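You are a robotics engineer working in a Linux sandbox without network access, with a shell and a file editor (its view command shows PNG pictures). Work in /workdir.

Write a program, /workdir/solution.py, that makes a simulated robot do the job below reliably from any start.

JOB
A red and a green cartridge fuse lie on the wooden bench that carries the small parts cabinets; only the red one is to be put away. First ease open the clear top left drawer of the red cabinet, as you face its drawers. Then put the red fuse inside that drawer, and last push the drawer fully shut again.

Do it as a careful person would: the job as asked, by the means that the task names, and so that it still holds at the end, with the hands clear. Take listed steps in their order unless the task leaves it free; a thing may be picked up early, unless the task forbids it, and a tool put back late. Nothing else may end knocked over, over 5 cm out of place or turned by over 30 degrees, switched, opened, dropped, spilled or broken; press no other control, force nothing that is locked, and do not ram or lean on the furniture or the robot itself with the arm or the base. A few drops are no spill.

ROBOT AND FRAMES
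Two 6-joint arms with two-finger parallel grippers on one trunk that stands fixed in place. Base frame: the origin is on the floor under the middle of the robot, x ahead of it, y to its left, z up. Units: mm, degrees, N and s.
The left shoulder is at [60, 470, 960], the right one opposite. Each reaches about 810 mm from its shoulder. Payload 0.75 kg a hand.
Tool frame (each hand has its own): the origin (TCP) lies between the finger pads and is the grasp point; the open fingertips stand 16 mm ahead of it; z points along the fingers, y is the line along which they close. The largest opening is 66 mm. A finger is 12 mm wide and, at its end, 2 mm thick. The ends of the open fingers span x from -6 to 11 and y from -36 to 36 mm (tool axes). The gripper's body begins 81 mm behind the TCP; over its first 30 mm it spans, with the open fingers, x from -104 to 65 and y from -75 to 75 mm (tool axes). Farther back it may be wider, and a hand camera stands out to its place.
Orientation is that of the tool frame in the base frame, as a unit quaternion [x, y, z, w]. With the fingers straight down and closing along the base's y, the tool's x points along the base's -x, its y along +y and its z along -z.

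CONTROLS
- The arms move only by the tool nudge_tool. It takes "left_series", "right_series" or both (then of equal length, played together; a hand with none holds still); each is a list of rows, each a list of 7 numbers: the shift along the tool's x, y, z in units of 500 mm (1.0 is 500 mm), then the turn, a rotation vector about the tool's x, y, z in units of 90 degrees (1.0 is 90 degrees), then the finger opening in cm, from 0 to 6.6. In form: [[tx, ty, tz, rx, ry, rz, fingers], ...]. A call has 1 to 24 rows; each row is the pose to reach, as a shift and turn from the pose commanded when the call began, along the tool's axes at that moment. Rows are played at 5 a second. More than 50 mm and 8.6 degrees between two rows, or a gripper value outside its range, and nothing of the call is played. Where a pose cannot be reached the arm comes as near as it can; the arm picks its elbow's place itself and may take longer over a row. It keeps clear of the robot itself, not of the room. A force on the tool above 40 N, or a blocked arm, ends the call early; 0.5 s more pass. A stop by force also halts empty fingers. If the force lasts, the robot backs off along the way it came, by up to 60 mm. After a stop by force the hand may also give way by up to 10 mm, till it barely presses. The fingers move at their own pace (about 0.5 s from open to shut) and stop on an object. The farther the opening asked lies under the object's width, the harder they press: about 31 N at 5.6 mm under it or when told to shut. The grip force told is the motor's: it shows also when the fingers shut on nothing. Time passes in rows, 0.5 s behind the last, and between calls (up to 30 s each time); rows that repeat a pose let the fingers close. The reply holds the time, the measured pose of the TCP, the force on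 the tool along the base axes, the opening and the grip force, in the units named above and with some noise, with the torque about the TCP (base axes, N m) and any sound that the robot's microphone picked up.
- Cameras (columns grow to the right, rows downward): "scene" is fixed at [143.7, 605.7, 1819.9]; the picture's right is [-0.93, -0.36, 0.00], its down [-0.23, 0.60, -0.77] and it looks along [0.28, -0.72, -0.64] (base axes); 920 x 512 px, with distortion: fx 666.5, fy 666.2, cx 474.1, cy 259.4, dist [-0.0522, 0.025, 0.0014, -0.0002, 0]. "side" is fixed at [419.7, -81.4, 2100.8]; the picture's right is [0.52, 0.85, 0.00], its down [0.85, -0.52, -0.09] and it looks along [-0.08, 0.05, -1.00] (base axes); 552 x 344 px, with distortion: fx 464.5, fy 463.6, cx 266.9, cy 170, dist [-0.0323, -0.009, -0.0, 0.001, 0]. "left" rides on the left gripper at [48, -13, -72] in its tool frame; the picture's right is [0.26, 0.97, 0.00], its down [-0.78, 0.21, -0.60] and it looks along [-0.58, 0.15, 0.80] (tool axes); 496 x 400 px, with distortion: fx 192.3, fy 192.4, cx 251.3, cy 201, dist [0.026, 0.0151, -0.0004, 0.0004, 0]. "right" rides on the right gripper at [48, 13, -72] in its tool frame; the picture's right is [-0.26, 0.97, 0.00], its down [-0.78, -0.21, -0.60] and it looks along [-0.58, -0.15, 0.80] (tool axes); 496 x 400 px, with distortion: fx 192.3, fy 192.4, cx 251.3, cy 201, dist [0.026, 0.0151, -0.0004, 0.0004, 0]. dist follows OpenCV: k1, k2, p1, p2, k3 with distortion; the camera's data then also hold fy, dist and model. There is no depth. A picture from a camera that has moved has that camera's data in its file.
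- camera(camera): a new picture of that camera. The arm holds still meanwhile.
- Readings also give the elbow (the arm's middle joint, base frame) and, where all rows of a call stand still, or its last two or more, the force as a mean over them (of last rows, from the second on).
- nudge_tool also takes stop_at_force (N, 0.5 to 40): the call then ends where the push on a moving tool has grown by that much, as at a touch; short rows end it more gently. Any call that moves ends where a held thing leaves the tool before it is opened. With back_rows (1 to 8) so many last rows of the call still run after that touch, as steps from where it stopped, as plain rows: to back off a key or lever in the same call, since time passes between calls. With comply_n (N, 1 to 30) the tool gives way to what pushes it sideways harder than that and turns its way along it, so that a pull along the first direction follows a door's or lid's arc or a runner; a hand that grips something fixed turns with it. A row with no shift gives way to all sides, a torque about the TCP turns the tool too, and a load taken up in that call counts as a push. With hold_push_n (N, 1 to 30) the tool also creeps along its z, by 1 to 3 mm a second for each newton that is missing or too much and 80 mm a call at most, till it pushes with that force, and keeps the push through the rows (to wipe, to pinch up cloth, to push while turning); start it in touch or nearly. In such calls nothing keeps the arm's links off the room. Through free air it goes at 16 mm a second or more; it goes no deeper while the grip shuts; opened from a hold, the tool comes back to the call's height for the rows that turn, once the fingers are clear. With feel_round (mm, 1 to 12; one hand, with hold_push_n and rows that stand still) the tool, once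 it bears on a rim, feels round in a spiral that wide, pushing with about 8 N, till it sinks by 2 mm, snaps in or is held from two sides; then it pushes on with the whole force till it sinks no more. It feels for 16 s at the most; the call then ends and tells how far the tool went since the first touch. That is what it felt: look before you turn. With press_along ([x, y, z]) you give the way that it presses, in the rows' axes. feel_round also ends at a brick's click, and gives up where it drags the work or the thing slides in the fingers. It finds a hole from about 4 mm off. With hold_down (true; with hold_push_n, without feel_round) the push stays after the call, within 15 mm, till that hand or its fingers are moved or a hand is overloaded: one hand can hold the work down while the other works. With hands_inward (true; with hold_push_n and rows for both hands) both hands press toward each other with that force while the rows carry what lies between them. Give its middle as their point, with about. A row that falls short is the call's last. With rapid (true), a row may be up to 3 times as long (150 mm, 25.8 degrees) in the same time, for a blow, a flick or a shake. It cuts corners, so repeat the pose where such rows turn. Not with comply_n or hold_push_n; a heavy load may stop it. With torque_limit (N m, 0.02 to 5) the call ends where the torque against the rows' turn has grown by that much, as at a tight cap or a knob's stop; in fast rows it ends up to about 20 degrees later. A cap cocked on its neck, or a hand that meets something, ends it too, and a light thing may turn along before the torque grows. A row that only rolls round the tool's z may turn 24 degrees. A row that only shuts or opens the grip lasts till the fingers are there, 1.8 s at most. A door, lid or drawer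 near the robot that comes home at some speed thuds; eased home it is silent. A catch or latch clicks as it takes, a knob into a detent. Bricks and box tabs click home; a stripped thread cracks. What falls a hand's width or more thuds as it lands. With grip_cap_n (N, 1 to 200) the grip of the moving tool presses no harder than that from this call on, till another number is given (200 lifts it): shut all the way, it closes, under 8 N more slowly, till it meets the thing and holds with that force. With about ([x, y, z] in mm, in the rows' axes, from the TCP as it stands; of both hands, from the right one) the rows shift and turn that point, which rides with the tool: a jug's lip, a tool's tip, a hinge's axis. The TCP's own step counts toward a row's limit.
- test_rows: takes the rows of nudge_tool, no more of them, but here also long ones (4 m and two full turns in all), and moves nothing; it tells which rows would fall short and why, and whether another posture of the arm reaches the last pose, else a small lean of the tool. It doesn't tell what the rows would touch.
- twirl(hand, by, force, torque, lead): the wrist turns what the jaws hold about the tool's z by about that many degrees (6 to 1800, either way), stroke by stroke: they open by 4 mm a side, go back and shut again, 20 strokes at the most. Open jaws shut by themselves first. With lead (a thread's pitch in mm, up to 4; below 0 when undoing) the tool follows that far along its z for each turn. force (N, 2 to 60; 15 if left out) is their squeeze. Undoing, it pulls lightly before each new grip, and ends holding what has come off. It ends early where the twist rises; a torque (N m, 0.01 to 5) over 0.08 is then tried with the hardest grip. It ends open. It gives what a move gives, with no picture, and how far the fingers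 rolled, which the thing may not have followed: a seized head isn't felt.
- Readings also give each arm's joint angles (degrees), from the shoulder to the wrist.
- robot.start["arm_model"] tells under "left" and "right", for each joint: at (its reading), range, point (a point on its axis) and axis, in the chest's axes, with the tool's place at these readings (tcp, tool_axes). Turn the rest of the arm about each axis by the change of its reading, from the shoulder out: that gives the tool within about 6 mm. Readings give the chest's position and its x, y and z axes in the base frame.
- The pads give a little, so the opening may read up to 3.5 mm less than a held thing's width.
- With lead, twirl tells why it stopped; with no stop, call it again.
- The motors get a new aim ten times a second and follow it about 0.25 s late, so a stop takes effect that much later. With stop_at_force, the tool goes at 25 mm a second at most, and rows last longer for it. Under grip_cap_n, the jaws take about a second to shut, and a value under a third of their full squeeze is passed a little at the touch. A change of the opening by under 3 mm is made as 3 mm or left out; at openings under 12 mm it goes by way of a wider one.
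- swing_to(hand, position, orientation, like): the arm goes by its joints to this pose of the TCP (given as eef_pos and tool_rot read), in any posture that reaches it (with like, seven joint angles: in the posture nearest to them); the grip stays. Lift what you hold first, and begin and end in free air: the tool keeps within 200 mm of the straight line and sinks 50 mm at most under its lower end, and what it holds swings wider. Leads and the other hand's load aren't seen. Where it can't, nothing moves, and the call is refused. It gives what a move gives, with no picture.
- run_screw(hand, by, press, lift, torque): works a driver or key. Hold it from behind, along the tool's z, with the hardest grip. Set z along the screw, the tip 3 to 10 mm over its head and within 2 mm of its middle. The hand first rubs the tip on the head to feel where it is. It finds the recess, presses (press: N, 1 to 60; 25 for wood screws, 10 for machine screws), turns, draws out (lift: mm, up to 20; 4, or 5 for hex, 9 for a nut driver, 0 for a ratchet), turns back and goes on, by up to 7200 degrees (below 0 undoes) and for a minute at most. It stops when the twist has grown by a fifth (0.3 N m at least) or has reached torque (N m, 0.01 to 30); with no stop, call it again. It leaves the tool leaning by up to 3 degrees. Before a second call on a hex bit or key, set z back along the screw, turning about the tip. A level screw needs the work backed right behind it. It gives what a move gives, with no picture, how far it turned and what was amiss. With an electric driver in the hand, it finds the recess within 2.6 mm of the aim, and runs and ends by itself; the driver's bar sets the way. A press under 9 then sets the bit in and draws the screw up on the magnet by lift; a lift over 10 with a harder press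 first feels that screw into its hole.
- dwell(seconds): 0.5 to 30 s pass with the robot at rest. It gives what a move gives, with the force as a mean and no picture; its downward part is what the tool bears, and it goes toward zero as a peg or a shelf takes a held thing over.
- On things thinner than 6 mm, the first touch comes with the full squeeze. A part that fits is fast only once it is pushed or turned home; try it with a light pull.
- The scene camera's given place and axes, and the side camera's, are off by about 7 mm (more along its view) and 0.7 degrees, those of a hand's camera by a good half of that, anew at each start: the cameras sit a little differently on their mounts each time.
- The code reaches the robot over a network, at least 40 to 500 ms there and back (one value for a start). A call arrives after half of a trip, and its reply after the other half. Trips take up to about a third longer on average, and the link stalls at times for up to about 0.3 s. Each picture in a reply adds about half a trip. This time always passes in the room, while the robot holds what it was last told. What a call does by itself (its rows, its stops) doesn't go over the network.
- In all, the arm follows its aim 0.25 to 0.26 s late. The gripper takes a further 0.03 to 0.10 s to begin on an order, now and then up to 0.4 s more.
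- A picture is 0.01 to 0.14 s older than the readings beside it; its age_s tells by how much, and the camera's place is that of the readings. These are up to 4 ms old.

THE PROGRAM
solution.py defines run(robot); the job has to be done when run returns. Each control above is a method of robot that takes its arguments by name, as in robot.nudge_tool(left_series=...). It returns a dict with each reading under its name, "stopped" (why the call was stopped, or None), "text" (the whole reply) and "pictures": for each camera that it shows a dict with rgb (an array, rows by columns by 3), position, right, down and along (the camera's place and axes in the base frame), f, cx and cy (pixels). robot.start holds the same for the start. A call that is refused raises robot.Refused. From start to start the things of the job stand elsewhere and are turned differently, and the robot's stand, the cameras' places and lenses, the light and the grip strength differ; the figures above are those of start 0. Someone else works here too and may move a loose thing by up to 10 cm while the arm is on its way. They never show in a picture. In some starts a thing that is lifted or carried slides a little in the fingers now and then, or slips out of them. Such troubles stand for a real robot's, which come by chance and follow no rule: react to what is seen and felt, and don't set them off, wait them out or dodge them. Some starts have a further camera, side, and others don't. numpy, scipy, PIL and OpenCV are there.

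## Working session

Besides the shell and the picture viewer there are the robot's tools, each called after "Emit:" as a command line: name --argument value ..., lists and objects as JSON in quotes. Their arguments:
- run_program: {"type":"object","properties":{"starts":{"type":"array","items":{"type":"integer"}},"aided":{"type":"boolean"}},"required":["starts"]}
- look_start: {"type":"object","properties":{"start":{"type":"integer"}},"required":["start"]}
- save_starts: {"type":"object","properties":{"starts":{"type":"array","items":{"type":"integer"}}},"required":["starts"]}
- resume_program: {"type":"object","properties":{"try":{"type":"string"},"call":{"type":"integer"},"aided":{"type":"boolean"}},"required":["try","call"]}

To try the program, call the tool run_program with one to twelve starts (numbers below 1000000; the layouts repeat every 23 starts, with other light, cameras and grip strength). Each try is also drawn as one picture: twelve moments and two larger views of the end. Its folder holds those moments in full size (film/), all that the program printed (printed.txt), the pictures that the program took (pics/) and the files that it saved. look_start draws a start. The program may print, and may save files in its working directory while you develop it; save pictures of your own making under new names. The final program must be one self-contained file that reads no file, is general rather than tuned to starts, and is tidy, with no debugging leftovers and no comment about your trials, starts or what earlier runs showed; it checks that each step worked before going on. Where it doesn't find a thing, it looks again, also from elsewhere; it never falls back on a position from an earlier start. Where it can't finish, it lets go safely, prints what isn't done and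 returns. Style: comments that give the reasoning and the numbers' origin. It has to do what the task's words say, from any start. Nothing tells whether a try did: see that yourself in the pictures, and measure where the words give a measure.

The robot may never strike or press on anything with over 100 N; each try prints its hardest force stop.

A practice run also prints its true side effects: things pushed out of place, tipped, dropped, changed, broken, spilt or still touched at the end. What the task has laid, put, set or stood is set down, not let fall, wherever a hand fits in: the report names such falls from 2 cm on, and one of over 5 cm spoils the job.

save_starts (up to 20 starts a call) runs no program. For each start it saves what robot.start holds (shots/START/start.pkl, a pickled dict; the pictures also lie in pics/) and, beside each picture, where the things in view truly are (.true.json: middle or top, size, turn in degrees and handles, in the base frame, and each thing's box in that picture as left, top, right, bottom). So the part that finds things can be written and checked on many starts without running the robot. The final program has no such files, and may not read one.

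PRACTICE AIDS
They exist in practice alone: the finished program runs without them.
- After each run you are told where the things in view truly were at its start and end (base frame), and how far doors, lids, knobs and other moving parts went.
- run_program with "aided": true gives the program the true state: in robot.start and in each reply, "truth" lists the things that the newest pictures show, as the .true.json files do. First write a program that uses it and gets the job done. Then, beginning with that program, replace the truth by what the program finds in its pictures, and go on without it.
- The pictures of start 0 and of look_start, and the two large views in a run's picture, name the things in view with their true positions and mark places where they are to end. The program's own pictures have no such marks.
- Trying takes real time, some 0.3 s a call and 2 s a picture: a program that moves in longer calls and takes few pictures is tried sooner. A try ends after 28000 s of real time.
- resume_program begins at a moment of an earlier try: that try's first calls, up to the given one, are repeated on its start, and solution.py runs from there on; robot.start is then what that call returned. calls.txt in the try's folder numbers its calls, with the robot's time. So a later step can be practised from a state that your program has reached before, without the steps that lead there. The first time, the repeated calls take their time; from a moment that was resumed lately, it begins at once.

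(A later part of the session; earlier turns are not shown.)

```bash
cd /workdir/dev; wc -l p*.py; ls; ls ../runs; cat p0_debug.py p1_base.py
```

```text
   18 p0_debug.py
  258 p1_base.py
  296 p2_vision.py
  270 p3_arm.py
  172 p4_plan.py
  344 p5_job.py
 1358 total
an1.py
an2.py
an3.py
an4.py
an5.py
build.sh
common.py
e1.py
e2.py
ed.py
kin.py
lib0.py
p0_debug.py
p1_base.py
p2_vision.py
p3_arm.py
p4_plan.py
p5_job.py
show.py
t1.py
t2.py
t3.py
t4.py
t5.py
t6.py
t7.py
vis0.py
003_start0
004_start0
005_start0
006_start0
007_start0
008_start1
008_start14
008_start7
import pickle  #DEBUG
LAST, LOG, VERBOSE = [], [], [True]  #DEBUG
def say(*a):  #DEBUG
    import numpy  #DEBUG
    numpy.set_printoptions(precision=1, suppress=True, linewidth=200)  #DEBUG
    if VERBOSE[0]: print(*a)  #DEBUG
def debug_look(arm, view, before, fit):  #DEBUG
    now = arm.pose()  #DEBUG
    LOG.append(dict(kind="look", arm=arm.name, reading=arm.reading, state=arm.state, cov=arm.cov, lens=arm.lens, lens_axes=arm.lens_axes, n=fit[2] if fit else 0, width=arm.width, travel=arm.room.travel, rgb=view.rgb.astype("uint8"), focus=view.focus, centre=view.centre, dist=view.dist, place=view.place, axes=view.axes, pose=now, before=before))  #DEBUG
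    say("  look", sum(e["kind"] == "look" for e in LOG) - 1, arm.name, fit[2] if fit else None, "at", now[0], "jump", now[0] - before[0], rotvec(now[1] @ before[1].T) / DEG, "off", arm.state[:6] / DEG)  #DEBUG
def debug_move(arm, goal, way, touch):  #DEBUG
    err = arm.link.forward(arm.reading)[0] - arm.link.forward(goal)[0]  #DEBUG
    LOG.append(dict(kind="move", arm=arm.name, goal=goal, way=way, touch=touch, reading=arm.reading, lag=arm.lag.copy()))  #DEBUG
    if VERBOSE[0] > 1 or touch or np.linalg.norm(err) > 4: say("    move", "T" if touch else "", arm.pose()[0], "err", err, (arm.reading - goal) / DEG * 10, way)  #DEBUG
def debug_route(arm, effort, gaps, bends, path):  #DEBUG
    say("    route", effort, "gaps %.0f %.0f %.0f" % (gaps[0], gaps.min(), gaps[-1]), "bend %.0f" % (abs(bends).max() / DEG), "dq", (path[-1] - path[0]) / DEG, "minx %.0f" % (arm.link.forward(path)[0][:, 0].min() + arm.state[6]))  #DEBUG
def debug_plan(arm, stance, cost, gap, strain, fall):  #DEBUG
    say("  drawer plan", arm.name, stance[:3], stance[3:] / DEG, "cost %.0f gap %.1f strain %.1f fall %.1f" % (cost, gap, strain, fall))  #DEBUG
"""Put the red cartridge fuse into the top left drawer of the red cabinet.

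The arms are soft and their readings are off by millimetres and degrees, while the
fingers fit into the drawer with only a few millimetres to spare. So all work is
planned in the bench frame, which is fixed to the red cabinet, and a hand finds
its true pose in that frame by fitting the grid of drawers in its own picture.

Bench frame: the origin is on the shut drawer's front, at the root of its pull tab;
x points into the cabinet, y to the left, z up. Lengths are in mm, angles in radians.
"""
import cv2
import numpy as np
from scipy.ndimage import map_coordinates
from scipy.optimize import least_squares
from scipy.spatial.transform import Rotation

DEG = np.pi / 180
RNG = np.random.default_rng(0)

# The furniture, measured in pictures that were rectified on the grid of drawers.
PITCH_Y, PITCH_Z = 97.0, 73.0           # from one drawer to the next
CELL_Y, CELL_TOP, CELL_BOTTOM = 45.0, 28.0, -37.0   # a drawer's opening in the frame
CABINET_LOW = np.array([0.0, -344.0, -263.0])       # the red cabinet's corners
CABINET_HIGH = np.array([158.0, 53.0, 37.0])
YELLOW_Y = 450.0                        # the yellow twin is bolted down this far left
BENCH_Z, BENCH_FRONT, BENCH_RIGHT, BENCH_LEFT = -263.0, -190.0, -395.0, 557.0
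BENCH_HEIGHT = 860.0                    # of its top over the floor
TAB_DEPTH, TAB_HALF = 17.0, 29.0        # the pull tab, a level plate 2.6 thick
DRAWER_HALF, DRAWER_WALL = 44.0, 2.5
DRAWER_FLOOR, DRAWER_RIM, DRAWER_TRAVEL = -32.0, 27.0, 125.0
FUSE_HALF, FUSE_RADIUS = 38.0, 10.0     # over the brass caps
BODY_HALF, BODY_RADIUS = 26.7, 8.5      # the coloured part between them

# The hand (tool frame), measured in side views. Each row is a section of a finger:
# z, least x, greatest x, and its thickness outward from half the opening.
FINGER = np.array([[16, -2, 8, 1.5], [0, -7.5, 12, 8], [-20, -14, 20, 16],
                   [-40, -20, 34, 24], [-50, -21, 34, 26], [-78, -17, 27, 26]])
TIP = np.array([3.0, 0.0, 16.0])        # midway between the fingertips
WIDE_OPEN = 66.0


class Trouble(Exception):
    """A step that could not be done."""


# ---------------------------------------------------------------- small tools

def unit(v):
    v = np.asarray(v, float)
    return v / np.maximum(np.linalg.norm(v, axis=-1, keepdims=True), 1e-9)


def turn(axis, angle):
    """Rotation matrices about x, y or z (axis 0, 1, 2) for an array of angles."""
    angle = np.asarray(angle, float)
    i, j = (axis + 1) % 3, (axis + 2) % 3
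    m = np.zeros(angle.shape + (3, 3))
    m[..., axis, axis] = 1
    m[..., i, i] = m[..., j, j] = np.cos(angle)
    m[..., j, i] = np.sin(angle)
    m[..., i, j] = -np.sin(angle)
    return m


def flip(m):
    return np.swapaxes(m, -1, -2)


def apply(m, v):
    return (m @ np.asarray(v, float)[..., None])[..., 0]


def rotvec(m):
    return Rotation.from_matrix(m).as_rotvec()


def matrix(v):
    return Rotation.from_rotvec(v).as_matrix()


def lack(value, wanted):
    """By how much a value falls short."""
    return np.maximum(wanted - value, 0)


def lattice(*sides):
    """All points of a regular grid; each side is (first, last, count)."""
    grids = np.meshgrid(*[np.linspace(*side) for side in sides])
    return np.stack(grids, -1).reshape(-1, len(sides))


def search(score, start, spread, rounds, keep=20):
    """Maximise score(candidates, scale) by sampling ever closer round the best ones.

    spread holds standard deviations, or is a Cholesky factor; rounds lists
    (number of samples, share of the spread). Returns the best and its score.
    """
    best = np.atleast_2d(np.asarray(start, float))
    spread = np.asarray(spread, float)
    spread = np.diag(spread) if spread.ndim == 1 else spread
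    for count, scale in rounds:
        steps = scale * RNG.normal(size=(count, best.shape[1])) @ spread.T
        tried = np.r_[best, best[RNG.integers(len(best), size=count)] + steps]
        values = np.concatenate([score(part, scale) for part in
                                 np.array_split(tried, 1 + len(tried) // 1000)])
        best = tried[np.argsort(-values)[:keep]]
    return best[0], float(values.max())


# ---------------------------------------------------------------- kinematics

class Linkage:
    """An arm as waist, shoulder, elbow and a roll-pitch-roll wrist, in closed form.

    Poses are measured from the shoulder, along the base's axes. With all angles zero
    the arm lies stretched along x. Only the posture with the elbow up and the wrist
    pitched down is used, so that no path crosses the wrist's singularity.
    """
    TOOL = np.array([[0, 0, 1], [0, 1, 0], [-1, 0, 0]], float)

    def __init__(self, start, name):
        model = start["arm_model"][name]
        real = [0, 1, 3, 4, 5, 6]       # the third of the seven joints is rigid
        chest = np.array(start["chest axes"], float).T
        points = np.array(model["point"])[real] @ chest.T
        axes = np.array(model["axis"])[real] @ chest.T
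        tcp = chest @ model["tcp"]
        self.shoulder = points[1] + start["chest position"]
        self.upper, self.fore, self.hand = np.linalg.norm(
            [points[2] - points[1], points[4] - points[2], tcp - points[4]], axis=1)
        tool = chest @ np.array(model["tool_axes"]).T
        q = self.inverse(tcp - points[1], tool)[0]
        side = turn(2, q[0])[:, 1]
        own = np.array([[0, 0, 1], side, side, points[4] - points[2], side, tool[:, 2]])
        sign = np.sign((own * axes).sum(1))[:, None]
        room = (np.array(model["range"]) - np.array(model["at"])[:, None])[real] * DEG
        self.low, self.high = np.sort(q[:, None] + sign * room, axis=1).T
        self.low[2], self.low[4] = 0.0, 5 * DEG

    def forward(self, q):
        """TCP, tool axes, elbow and wrist for joint angles (..., 6)."""
        waist = turn(2, q[..., 0])
        fore = waist @ turn(1, q[..., 1] + q[..., 2])
        elbow = self.upper * (waist @ turn(1, q[..., 1]))[..., 0]
        wrist = elbow + self.fore * fore[..., 0]
        axes = fore @ turn(0, q[..., 3]) @ turn(1, q[..., 4]) @ turn(0, q[..., 5]) @ self.TOOL
        return wrist + self.hand * axes[..., 2], axes, elbow, wrist

    def inverse(self, tcp, axes):
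        """Joint angles, and how much farther the wrist could reach (below 0: too far)."""
        wrist = tcp - self.hand * axes[..., 2]
        far = np.linalg.norm(wrist, axis=-1)
        a, b = self.upper, self.fore
        bend = np.arccos(np.clip((far ** 2 - a * a - b * b) / (2 * a * b), -1, 1))
        waist = np.arctan2(wrist[..., 1], wrist[..., 0])
        lift = -np.arcsin(wrist[..., 2] / far) - np.arctan2(b * np.sin(bend), a + b * np.cos(bend))
        m = flip(turn(2, waist) @ turn(1, lift + bend)) @ axes @ self.TOOL.T
        q = np.stack([waist, lift, bend, np.arctan2(m[..., 1, 0], -m[..., 2, 0]),
                      np.arccos(np.clip(m[..., 0, 0], -1, 1)),
                      np.arctan2(m[..., 0, 1], m[..., 0, 2])], -1)
        return q, a + b - far

    def slack(self, q):
        """The least distance of any joint but the elbow from its limits."""
        return np.delete(np.minimum(q - self.low, self.high - q), 2, axis=-1).min(-1)


# ---------------------------------------------------------------- obstacles

def hand_balls(name, opening, spacing):
    """The hand as balls (x, y, z, radius) in the tool frame.

    The edges of the fingers and of the rail they run on are strings of points, with
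    the given spacing.
    """
    z = np.linspace(16, -78, int(94 / spacing) + 2)
    low, high, thick = (np.interp(-z, -FINGER[:, 0], FINGER[:, k]) for k in (1, 2, 3))
    balls = [np.c_[x, side * (opening / 2 + thick), z, 0 * z]
             for x in (low, high) for side in (-1, 1)]
    y = np.linspace(-75, 75, int(150 / spacing) + 2)
    balls += [np.c_[x + 0 * y, y, 0 * y - 78, 0 * y] for x in (-20, 26)]
    balls.append([[x, side * 75, -100, 0] for x in (-20, 33) for side in (-1, 1)])
    lens = 13 if name == "right" else -13
    balls.append([[55, lens, -82, 15], [38, lens, -88, 9]])            # the camera in use
    balls.append([[x, side * 8, z, 21] for x, z in ((-90, -120), (-72, -126))
                  for side in (-1, 1)] + [[-45, 0, -126, 14]])         # the large camera
    balls.append([[-3, 0, z, 36] for z in (-122, -150, -178, -205)])   # motor and wrist
    return np.vstack(balls)


def box(x, y, z):
    return np.array([x, y, z], float).T


class Room:
    """What the arms must keep off, as boxes in the bench frame, and the green fuse."""

    def __init__(self):
        self.travel = 0.0       # how far the drawer stands out
        self.green = None       # the green fuse, once it has been seen

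    def walls(self, hollow):
        """The cabinets and the drawer: as its walls if hollow, else as a solid block."""
        front, inner = -self.travel, DRAWER_HALF - DRAWER_WALL
        tab, tall = front - TAB_DEPTH, (DRAWER_FLOOR - 3, DRAWER_RIM)
        cabinets = box((0, 330), (CABINET_LOW[1], CABINET_HIGH[1] + YELLOW_Y),
                       (BENCH_Z, CABINET_HIGH[2]))
        if hollow:
            # The walls are thickened outward, so that none fits between two balls.
            return [cabinets, box((tab, front + DRAWER_WALL), (-60, 60), tall),
                    box((tab, 0), (inner, 60), tall), box((tab, 0), (-60, -inner), tall)]
        all_tabs = box((-TAB_DEPTH, 0), (-3 * PITCH_Y - TAB_HALF, YELLOW_Y + TAB_HALF),
                       (-3 * PITCH_Z - 2, 2))
        return [cabinets, all_tabs, box((front, 0), (-DRAWER_HALF, DRAWER_HALF), tall),
                box((tab, front), (-TAB_HALF, TAB_HALF), (-2, 2))]


# The bench's level is kept everywhere: the arms' stand is nearly as high.
BENCH = box((-2000, 2000), (-2000, 2000), (-2000, BENCH_Z))


def gap_to_box(points, radii, block):
    """The least gap between balls (..., n, 3) and a box; below 0 inside it."""
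    out = [np.maximum(np.float32(a) - points[..., k], points[..., k] - np.float32(b))
           for k, (a, b) in enumerate(block.T)]
    deep = np.minimum(np.maximum(np.maximum(out[0], out[1]), out[2]), 0)
    return (np.sqrt(sum(np.maximum(d, 0) ** 2 for d in out)) + deep - radii).min(-1)


def gap_to_fuse(points, radii, fuse):
    """The least gap between balls (..., n, 3) and a fuse that lies on the bench."""
    if fuse is None:
        return np.full(points.shape[:-2], 1000.0)
    offset = points - fuse.middle
    along = np.clip(offset @ fuse.axis, 4 - FUSE_HALF, FUSE_HALF - 4)
    apart = np.linalg.norm(offset - along[..., None] * fuse.axis, axis=-1)
    return (apart - FUSE_RADIUS - 1 - radii).min(-1)


class Fuse:
    """A fuse's middle and the direction of its length."""

    def __init__(self, middle, axis):
        self.middle, self.axis = np.asarray(middle, float), unit(axis)

    @classmethod
    def on_bench(cls, x, y, yaw):
        return cls([x, y, BENCH_Z + FUSE_RADIUS], [np.cos(yaw), np.sin(yaw), 0])

    @property
    def yaw(self):
        return np.arctan2(self.axis[1], self.axis[0])

    def balls(self):
        along = np.linspace(3 - FUSE_HALF, FUSE_HALF - 3, 8)[:, None]
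        return np.c_[self.middle + along * self.axis, np.full(8, FUSE_RADIUS)]
```

```bash
cd /workdir/dev; cat p2_vision.py
```

```text
# ---------------------------------------------------------------- seeing

class View:
    """A picture, its lens, and its camera's pose (place, axes) in some frame."""

    def __init__(self, picture):
        self.rgb = np.asarray(picture["rgb"])[..., :3].astype(np.float32)
        self.place = np.array(picture["position"], float)
        self.axes = Rotation.from_matrix(np.column_stack(
            [picture["right"], picture["down"], picture["along"]])).as_matrix()
        self.focus = (picture["f"], picture.get("fy", picture["f"]))
        self.centre = (picture["cx"], picture["cy"])
        self.dist = np.array(picture.get("dist", np.zeros(5)), float)
        r, g, b = np.moveaxis(cv2.GaussianBlur(self.rgb, (0, 0), 0.6), -1, 0)
        top = np.maximum(np.maximum(r, g), b) + 25      # 25 keeps dark noise colourless
        # Wood, brass and yellow have more green than blue, which counts against red.
        self.red = (r - g - np.maximum(g - b, 0)) / top
        self.green = (g - np.maximum(r, b)) / top
        self.yellow = (np.minimum(r, g) - b) / top
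        self.warm = (r - b) / top                       # both cabinets' paint

    def pixels(self, local):
        """Pixels of points in the camera's own axes, and which are in the picture."""
        depth = np.maximum(local[..., 2], 1)
        x, y = local[..., 0] / depth, local[..., 1] / depth
        rr = np.minimum(x * x + y * y, 3.5)
        k1, k2, p1, p2, k3 = self.dist
        radial = 1 + rr * (k1 + rr * (k2 + rr * k3))
        u = self.centre[0] + self.focus[0] * (x * radial + 2 * p1 * x * y + p2 * (rr + 2 * x * x))
        v = self.centre[1] + self.focus[1] * (y * radial + 2 * p2 * x * y + p1 * (rr + 2 * y * y))
        rows, columns = self.red.shape
        seen = (depth > 10) & (rr < 3.5) & (u > 1) & (u < columns - 2) & (v > 1) & (v < rows - 2)
        return np.stack([u, v], -1), seen

    def project(self, points, place=None, axes=None):
        if place is None:
            place, axes = self.place, self.axes
        return self.pixels((points - place[..., None, :]) @ axes)

    def sample(self, image, points, place=None, axes=None):
        """An image's values at the points (0 outside it), and which points are in it."""
        uv, seen = self.project(points, place, axes)
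        at = np.where(seen[..., None], uv + 0.5, 0).astype(int)
        return image[at[..., 1], at[..., 0]] * seen, seen


def smooth_at(image, uv):
    return map_coordinates(image, [uv[..., 1], uv[..., 0]], order=1, mode="nearest")


def step(value, low, high):
    return np.clip((value - low) / (high - low), 0, 1)


def hidden_by(block, place, points):
    """Whether the sight lines from place to the points pass through a box."""
    ray = points - place[..., None, :]
    ray = np.where(np.abs(ray) < 1e-6, 1e-6, ray)
    a, b = ((corner - place)[..., None, :] / ray for corner in block)
    enter, leave = np.minimum(a, b).max(-1), np.maximum(a, b).min(-1)
    return (enter < leave) & (leave > 0), enter


def cell_outlines(shift):
    """Points on the outlines of a cabinet's 16 openings, and the normals into the frame."""
    outline = [((0, y, z), (0, 0, n)) for y in np.linspace(-36, 36, 5)
               for z, n in ((CELL_TOP, 1), (CELL_BOTTOM, -1))]
    outline += [((0, n * CELL_Y, z), (0, n, 0)) for n in (1, -1)
                for z in np.linspace(CELL_BOTTOM + 9, CELL_TOP - 9, 4)]
    points, normals = np.array(outline, float).swapaxes(0, 1)
    cells = np.array([(0, shift - PITCH_Y * j, -PITCH_Z * i) for i in range(4) for j in range(4)])
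    return (cells[:, None] + points).reshape(-1, 3), np.tile(normals, (16, 1))


RED_OUTLINES = cell_outlines(0.0)
BOTH_OUTLINES = tuple(map(np.vstack, zip(RED_OUTLINES, cell_outlines(YELLOW_Y))))


def cabinet_score(view, place, axes):
    """How well the red cabinet's shape fits a picture, for many poses of the camera."""
    low, high = CABINET_LOW, CABINET_HIGH
    red = step(view.red, 0.2, 0.4)
    near_red = cv2.dilate(red, np.ones((3, 3), np.uint8))
    across, deep = (low[1] + 8, high[1] - 8, 9), (8, high[0] - 8, 4)
    tall = (low[2] + 8, high[2] - 8, 5)
    points, normals = (a[::7] for a in RED_OUTLINES)
    faces = [(red, lattice(deep, across, (high[2], high[2], 1)), place[:, 2] > high[2]),
             (red, lattice(deep, (high[1], high[1], 1), tall), place[:, 1] > high[1]),
             (red, lattice(deep, (low[1], low[1], 1), tall), place[:, 1] < low[1]),
             (near_red, points + 3.5 * normals, place[:, 0] < 0),
             (-red, points - 22 * normals, place[:, 0] < 0)]
    total = sum(view.sample(image, spots, place, axes)[0].sum(-1) * facing
                for image, spots, facing in faces)
    # Points 12 mm outside the box's edges must not be red, unless the box is in line.
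    shell = lattice(*[(a - 12, b + 12, n) for a, b, n in zip(low, high, (4, 7, 5))])
    shell = shell[((shell < low) | (shell > high)).sum(1) > 1]
    in_line = hidden_by((low, high), place, shell)[0]
    return total - 1.5 * (view.sample(red, shell, place, axes)[0] * ~in_line).sum(-1)


def fit_grid(view, pose_of, mean, cov):
    """Fit the drawers' openings in a picture.

    pose_of maps states to the camera's (place, axes) in the bench frame; mean and cov
    say what is known of the state. Returns the new mean and cov and the number of
    edge points that fit, or None where too little of the grid is seen.
    """
    root = np.linalg.cholesky(cov)
    points, normals = BOTH_OUTLINES
    near = view.project(points, *pose_of(mean))[1]
    if near.sum() < 30:
        return None
    # Coarse: the bars lie on paint and the drawers beside them don't. Paint is warmer
    # than its surroundings, which also tells it from the evenly warm wood.
    paint = (view.warm > 0.38) & (view.warm - cv2.erode(view.warm, np.ones((9, 9), np.uint8)) > 0.25)
    away = cv2.distanceTransform((~paint).astype(np.uint8), cv2.DIST_L2, 3)
    some = np.flatnonzero(near)[::max(1, int(near.sum()) // 90)]
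    bars, cells = points[some] + 3.5 * normals[some], points[some] - 20 * normals[some]

    def score(states, scale):
        closeness = np.exp(-away / (2.5 + 5 * scale))
        pose = pose_of(states)
        bar, bar_seen = view.sample(closeness, bars, *pose)
        cell, cell_seen = view.sample(closeness, cells, *pose)
        unlikely = (np.linalg.solve(root, (states - mean).T) ** 2).sum(0)
        return ((bar - cell) * (bar_seen & cell_seen)).sum(1) - 0.2 * unlikely

    state = search(score, mean, root, ((4000, 1.0), (2000, 0.3), (1500, 0.12)), keep=40)[0]

    # Fine: find the step from drawer to paint across each outline, and fit to those.
    for reach in (5.0, 3.5, 2.5):
        pose = pose_of(state)
        uv, seen = view.project(points, *pose)
        along = view.project(points + np.cross(normals, [1, 0, 0]), *pose)[0] - uv
        outward = view.project(points + normals, *pose)[0] - uv
        across = unit(along[:, ::-1] * [1, -1])
        per_mm = (across * outward).sum(1)
        across *= np.sign(per_mm)[:, None]
        offsets = np.arange(-reach - 1, reach + 1.01, 0.25)
        profile = smooth_at(view.warm, uv[:, None] + across[:, None] * offsets[:, None])
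        rise = profile[:, 8:] - profile[:, :-8]
        peak, each = rise.argmax(1), np.arange(len(uv))
        # Where the 7 mm bars are under 2 px wide, their two edges melt into one.
        good = (seen & (np.abs(per_mm) > 0.28) & (peak > 0) & (peak < rise.shape[1] - 1)
                & (rise[each, peak] > 0.15) & (profile[each, peak + 8] > 0.33))
        if good.sum() < 25:
            return None
        found = (uv + across * offsets[peak + 4, None])[good]
        spots, across = points[good], across[good]

        def misfit(z):
            off = ((view.project(spots, *pose_of(mean + root @ z))[0] - found) * across).sum(1)
            # Cauchy loss; neighbouring points err alike, so each counts as 1 px of noise.
            return np.r_[np.sign(off) * 0.7 * np.sqrt(np.log1p((off / 0.7) ** 2)), z]

        fit = least_squares(misfit, np.linalg.solve(root, state - mean), method="lm")
        state = mean + root @ fit.x
    fitting = int((np.abs(fit.fun[:len(spots)]) < 0.75).sum())
    if fitting < max(25, 0.6 * len(spots)):
        return None
    return state, root @ np.linalg.inv(fit.jac.T @ fit.jac) @ root.T, fitting


def finger_outline(opening):
    """Points on the fingertips' outline as the hand's camera sees it, and its directions."""
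    edges = [((8, 0.3, 16), (-2, 0, 16), 5), ((-2, 0, 16), (-12.3, 2.9, -14), 12),
             ((8, 1.8, 16), (12.1, 10, -4), 10)]
    points, directions = [], []
    for side in (1, -1):
        for a, b, count in edges:
            a, b = ((np.array(end) + [0, opening / 2, 0]) * [1, side, 1] for end in (a, b))
            points += [a + (b - a) * (k + 0.5) / count for k in range(count)]
            directions += [unit(b - a)] * count
    return np.array(points), np.array(directions)


def fit_mount(shots, place, axes):
    """The hand camera's true place in the tool frame, from the dark fingertips' outline.

    shots lists (view, opening); place and axes are the given mount. The given place is
    off by about 4 mm; the error of the axes (0.4 degrees) is under 1 mm at the tips.
    """
    prepared = []
    for view, opening in shots:
        points, directions = finger_outline(opening)
        uv = view.project(points, place, axes)[0]
        across = unit((view.project(points + directions, place, axes)[0] - uv)[:, ::-1] * [1, -1])
        middles = np.repeat([half.mean(0) for half in np.split(uv, 2)], len(uv) // 2, axis=0)
        across *= np.sign(((uv - middles) * across).sum(1))[:, None]
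        light = np.log(cv2.GaussianBlur(view.rgb.max(2), (0, 0), 1.0) + 20)
        prepared.append((view, points, across, light))

    def score(places, scale):
        total = 0
        for view, points, across, light in prepared:
            uv, gap = view.project(points, places, axes)[0], (0.8 + 2.2 * scale) * across
            total += np.clip(smooth_at(light, uv + gap) - smooth_at(light, uv - gap), -0.1, 0.5).mean(1)
        return total

    return search(score, place, [5, 5, 5], ((5000, 1.0), (1200, 0.25), (600, 0.08)))[0]


def find_cabinet(views):
    """The bench frame in the base frame, as (origin, yaw), or None."""
    def score(poses, _):
        origin = np.c_[poses[:, :2], np.full(len(poses), BENCH_HEIGHT - BENCH_Z)]
        back = turn(2, -poses[:, 2])
        return sum(cabinet_score(view, apply(back, view.place - origin), back @ view.axes)
                   for view in views)

    # Anywhere within the arms' reach, with the drawers more or less toward the robot.
    seeds = np.array([(x, y, yaw) for x in range(300, 900, 25) for y in range(-700, 701, 25)
                      for yaw in np.arange(-2, 3) * 15 * DEG])
    (x, y, yaw), value = search(score, seeds, [15, 15, 6 * DEG],
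                                ((0, 1.0), (1500, 1.0), (1000, 0.3), (500, 0.1)))
    if value < 25:
        return None
    return np.array([x, y, BENCH_HEIGHT - BENCH_Z]), yaw


def fuse_axes(states):
    """The direction of a fuse whose state is (x, y, z, yaw, pitch)."""
    yaw, pitch = states[..., 3], states[..., 4]
    return np.stack([np.cos(pitch) * np.cos(yaw), np.cos(pitch) * np.sin(yaw), np.sin(pitch)], -1)


def fit_fuse(view, paint, seeds, sigma, place=None, axes=None):
    """Fit a fuse's coloured body; returns the Fuse, or None where no fuse fits.

    paint tells from 0 to 1 how much each pixel has the body's colour. seeds are first
    guesses of the state; sigma says how far from their mean it may well lie.
    """
    if place is None:
        place, axes = view.place, view.axes
    brass = step(view.yellow, 0.25, 0.45)
    # The white label covers the middle 30 mm, so the colour is sought beside it.
    along, ends, across = (-23, -20, -17, 17, 20, 23), (-1, 1), (-5, 0, 5)

    def evidence(states, scale):
        middle, axis = states[:, None, :3], fuse_axes(states)[:, None]
        side = unit(np.cross(axis, middle - place))
        toward = np.cross(axis, side)
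        # The outline is probed just inside and just outside: 1.2 px, or more at first.
        pixel = np.linalg.norm(states[0, :3] - place) / view.focus[0]
        margin = min(1.2 * pixel + 3 * scale, 4.5)

        def mean_on(image, spots):
            s, t = np.array(spots, float).T[..., None]
            rise = np.sqrt(np.maximum(BODY_RADIUS ** 2 - t * t, 0))
            uv, seen = view.project(middle + s * axis + t * side + rise * toward, place, axes)
            return (smooth_at(image, uv) * seen).mean(1)

        inside, outside = (mean_on(paint, [(s, e * (BODY_RADIUS + m)) for s in along for e in ends]
                                   + [(e * (BODY_HALF + m), t) for t in across for e in ends])
                           for m in (-margin, margin))
        caps = mean_on(brass, [(e * (BODY_HALF + 5), t) for t in across for e in ends])
        return inside - outside, caps

    def score(states, scale):
        body, caps = evidence(states, scale)
        return body + 0.2 * caps - 0.02 * (((states - seeds.mean(0)) / sigma) ** 2).sum(1)

    spread = np.minimum(sigma, [7, 7, 7, 12 * DEG, 12 * DEG])
    state = search(score, seeds, spread,
                   ((0, 1.0), (1200, 1.0), (800, 0.4), (600, 0.15), (400, 0.06)))[0]
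    fuse = Fuse(state[:3], fuse_axes(state))
    body, caps = evidence(state[None], 0.5)
    whole = view.project(fuse.balls()[:, :3], place, axes)[1].all()
    LAST.append((round(body[0], 2), round(caps[0], 2)))  #DEBUG
    return fuse if whole and body[0] > 0.55 and caps[0] > 0.35 else None


def paint_of(view, colour):
    """The ramps lie halfway between the wood's value and the fuse's."""
    return step(view.red, 0.12, 0.42) if colour == "red" else step(view.green, -0.02, 0.15)


def find_lying(view, colour, xs, ys, floor):
    """A fuse that lies level on a floor, with its middle in the ranges xs and ys."""
    paint = paint_of(view, colour)
    spots = lattice(*[(a, b, int((b - a) / 5) + 1) for a, b in (xs, ys)],
                    (floor + FUSE_RADIUS, floor + FUSE_RADIUS, 1))
    spots = spots[view.sample(paint, spots)[0] > 0.5]
    if floor < DRAWER_FLOOR:
        spots = spots[~hidden_by((CABINET_LOW - 5, CABINET_HIGH + 5), view.place, spots)[0]]
    if len(spots) < 5:
        return None
    seeds = np.array([[*spot, yaw, 0] for spot in spots[::1 + len(spots) // 500]
                      for yaw in np.arange(8) * np.pi / 8])
    return fit_fuse(view, paint, seeds, np.array([1e4, 1e4, 6, 1e4, 0.5 * DEG]))


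def find_on_bench(view, colour):
    return find_lying(view, colour, (BENCH_FRONT - 20, -10), (BENCH_RIGHT, BENCH_LEFT), BENCH_Z)
```

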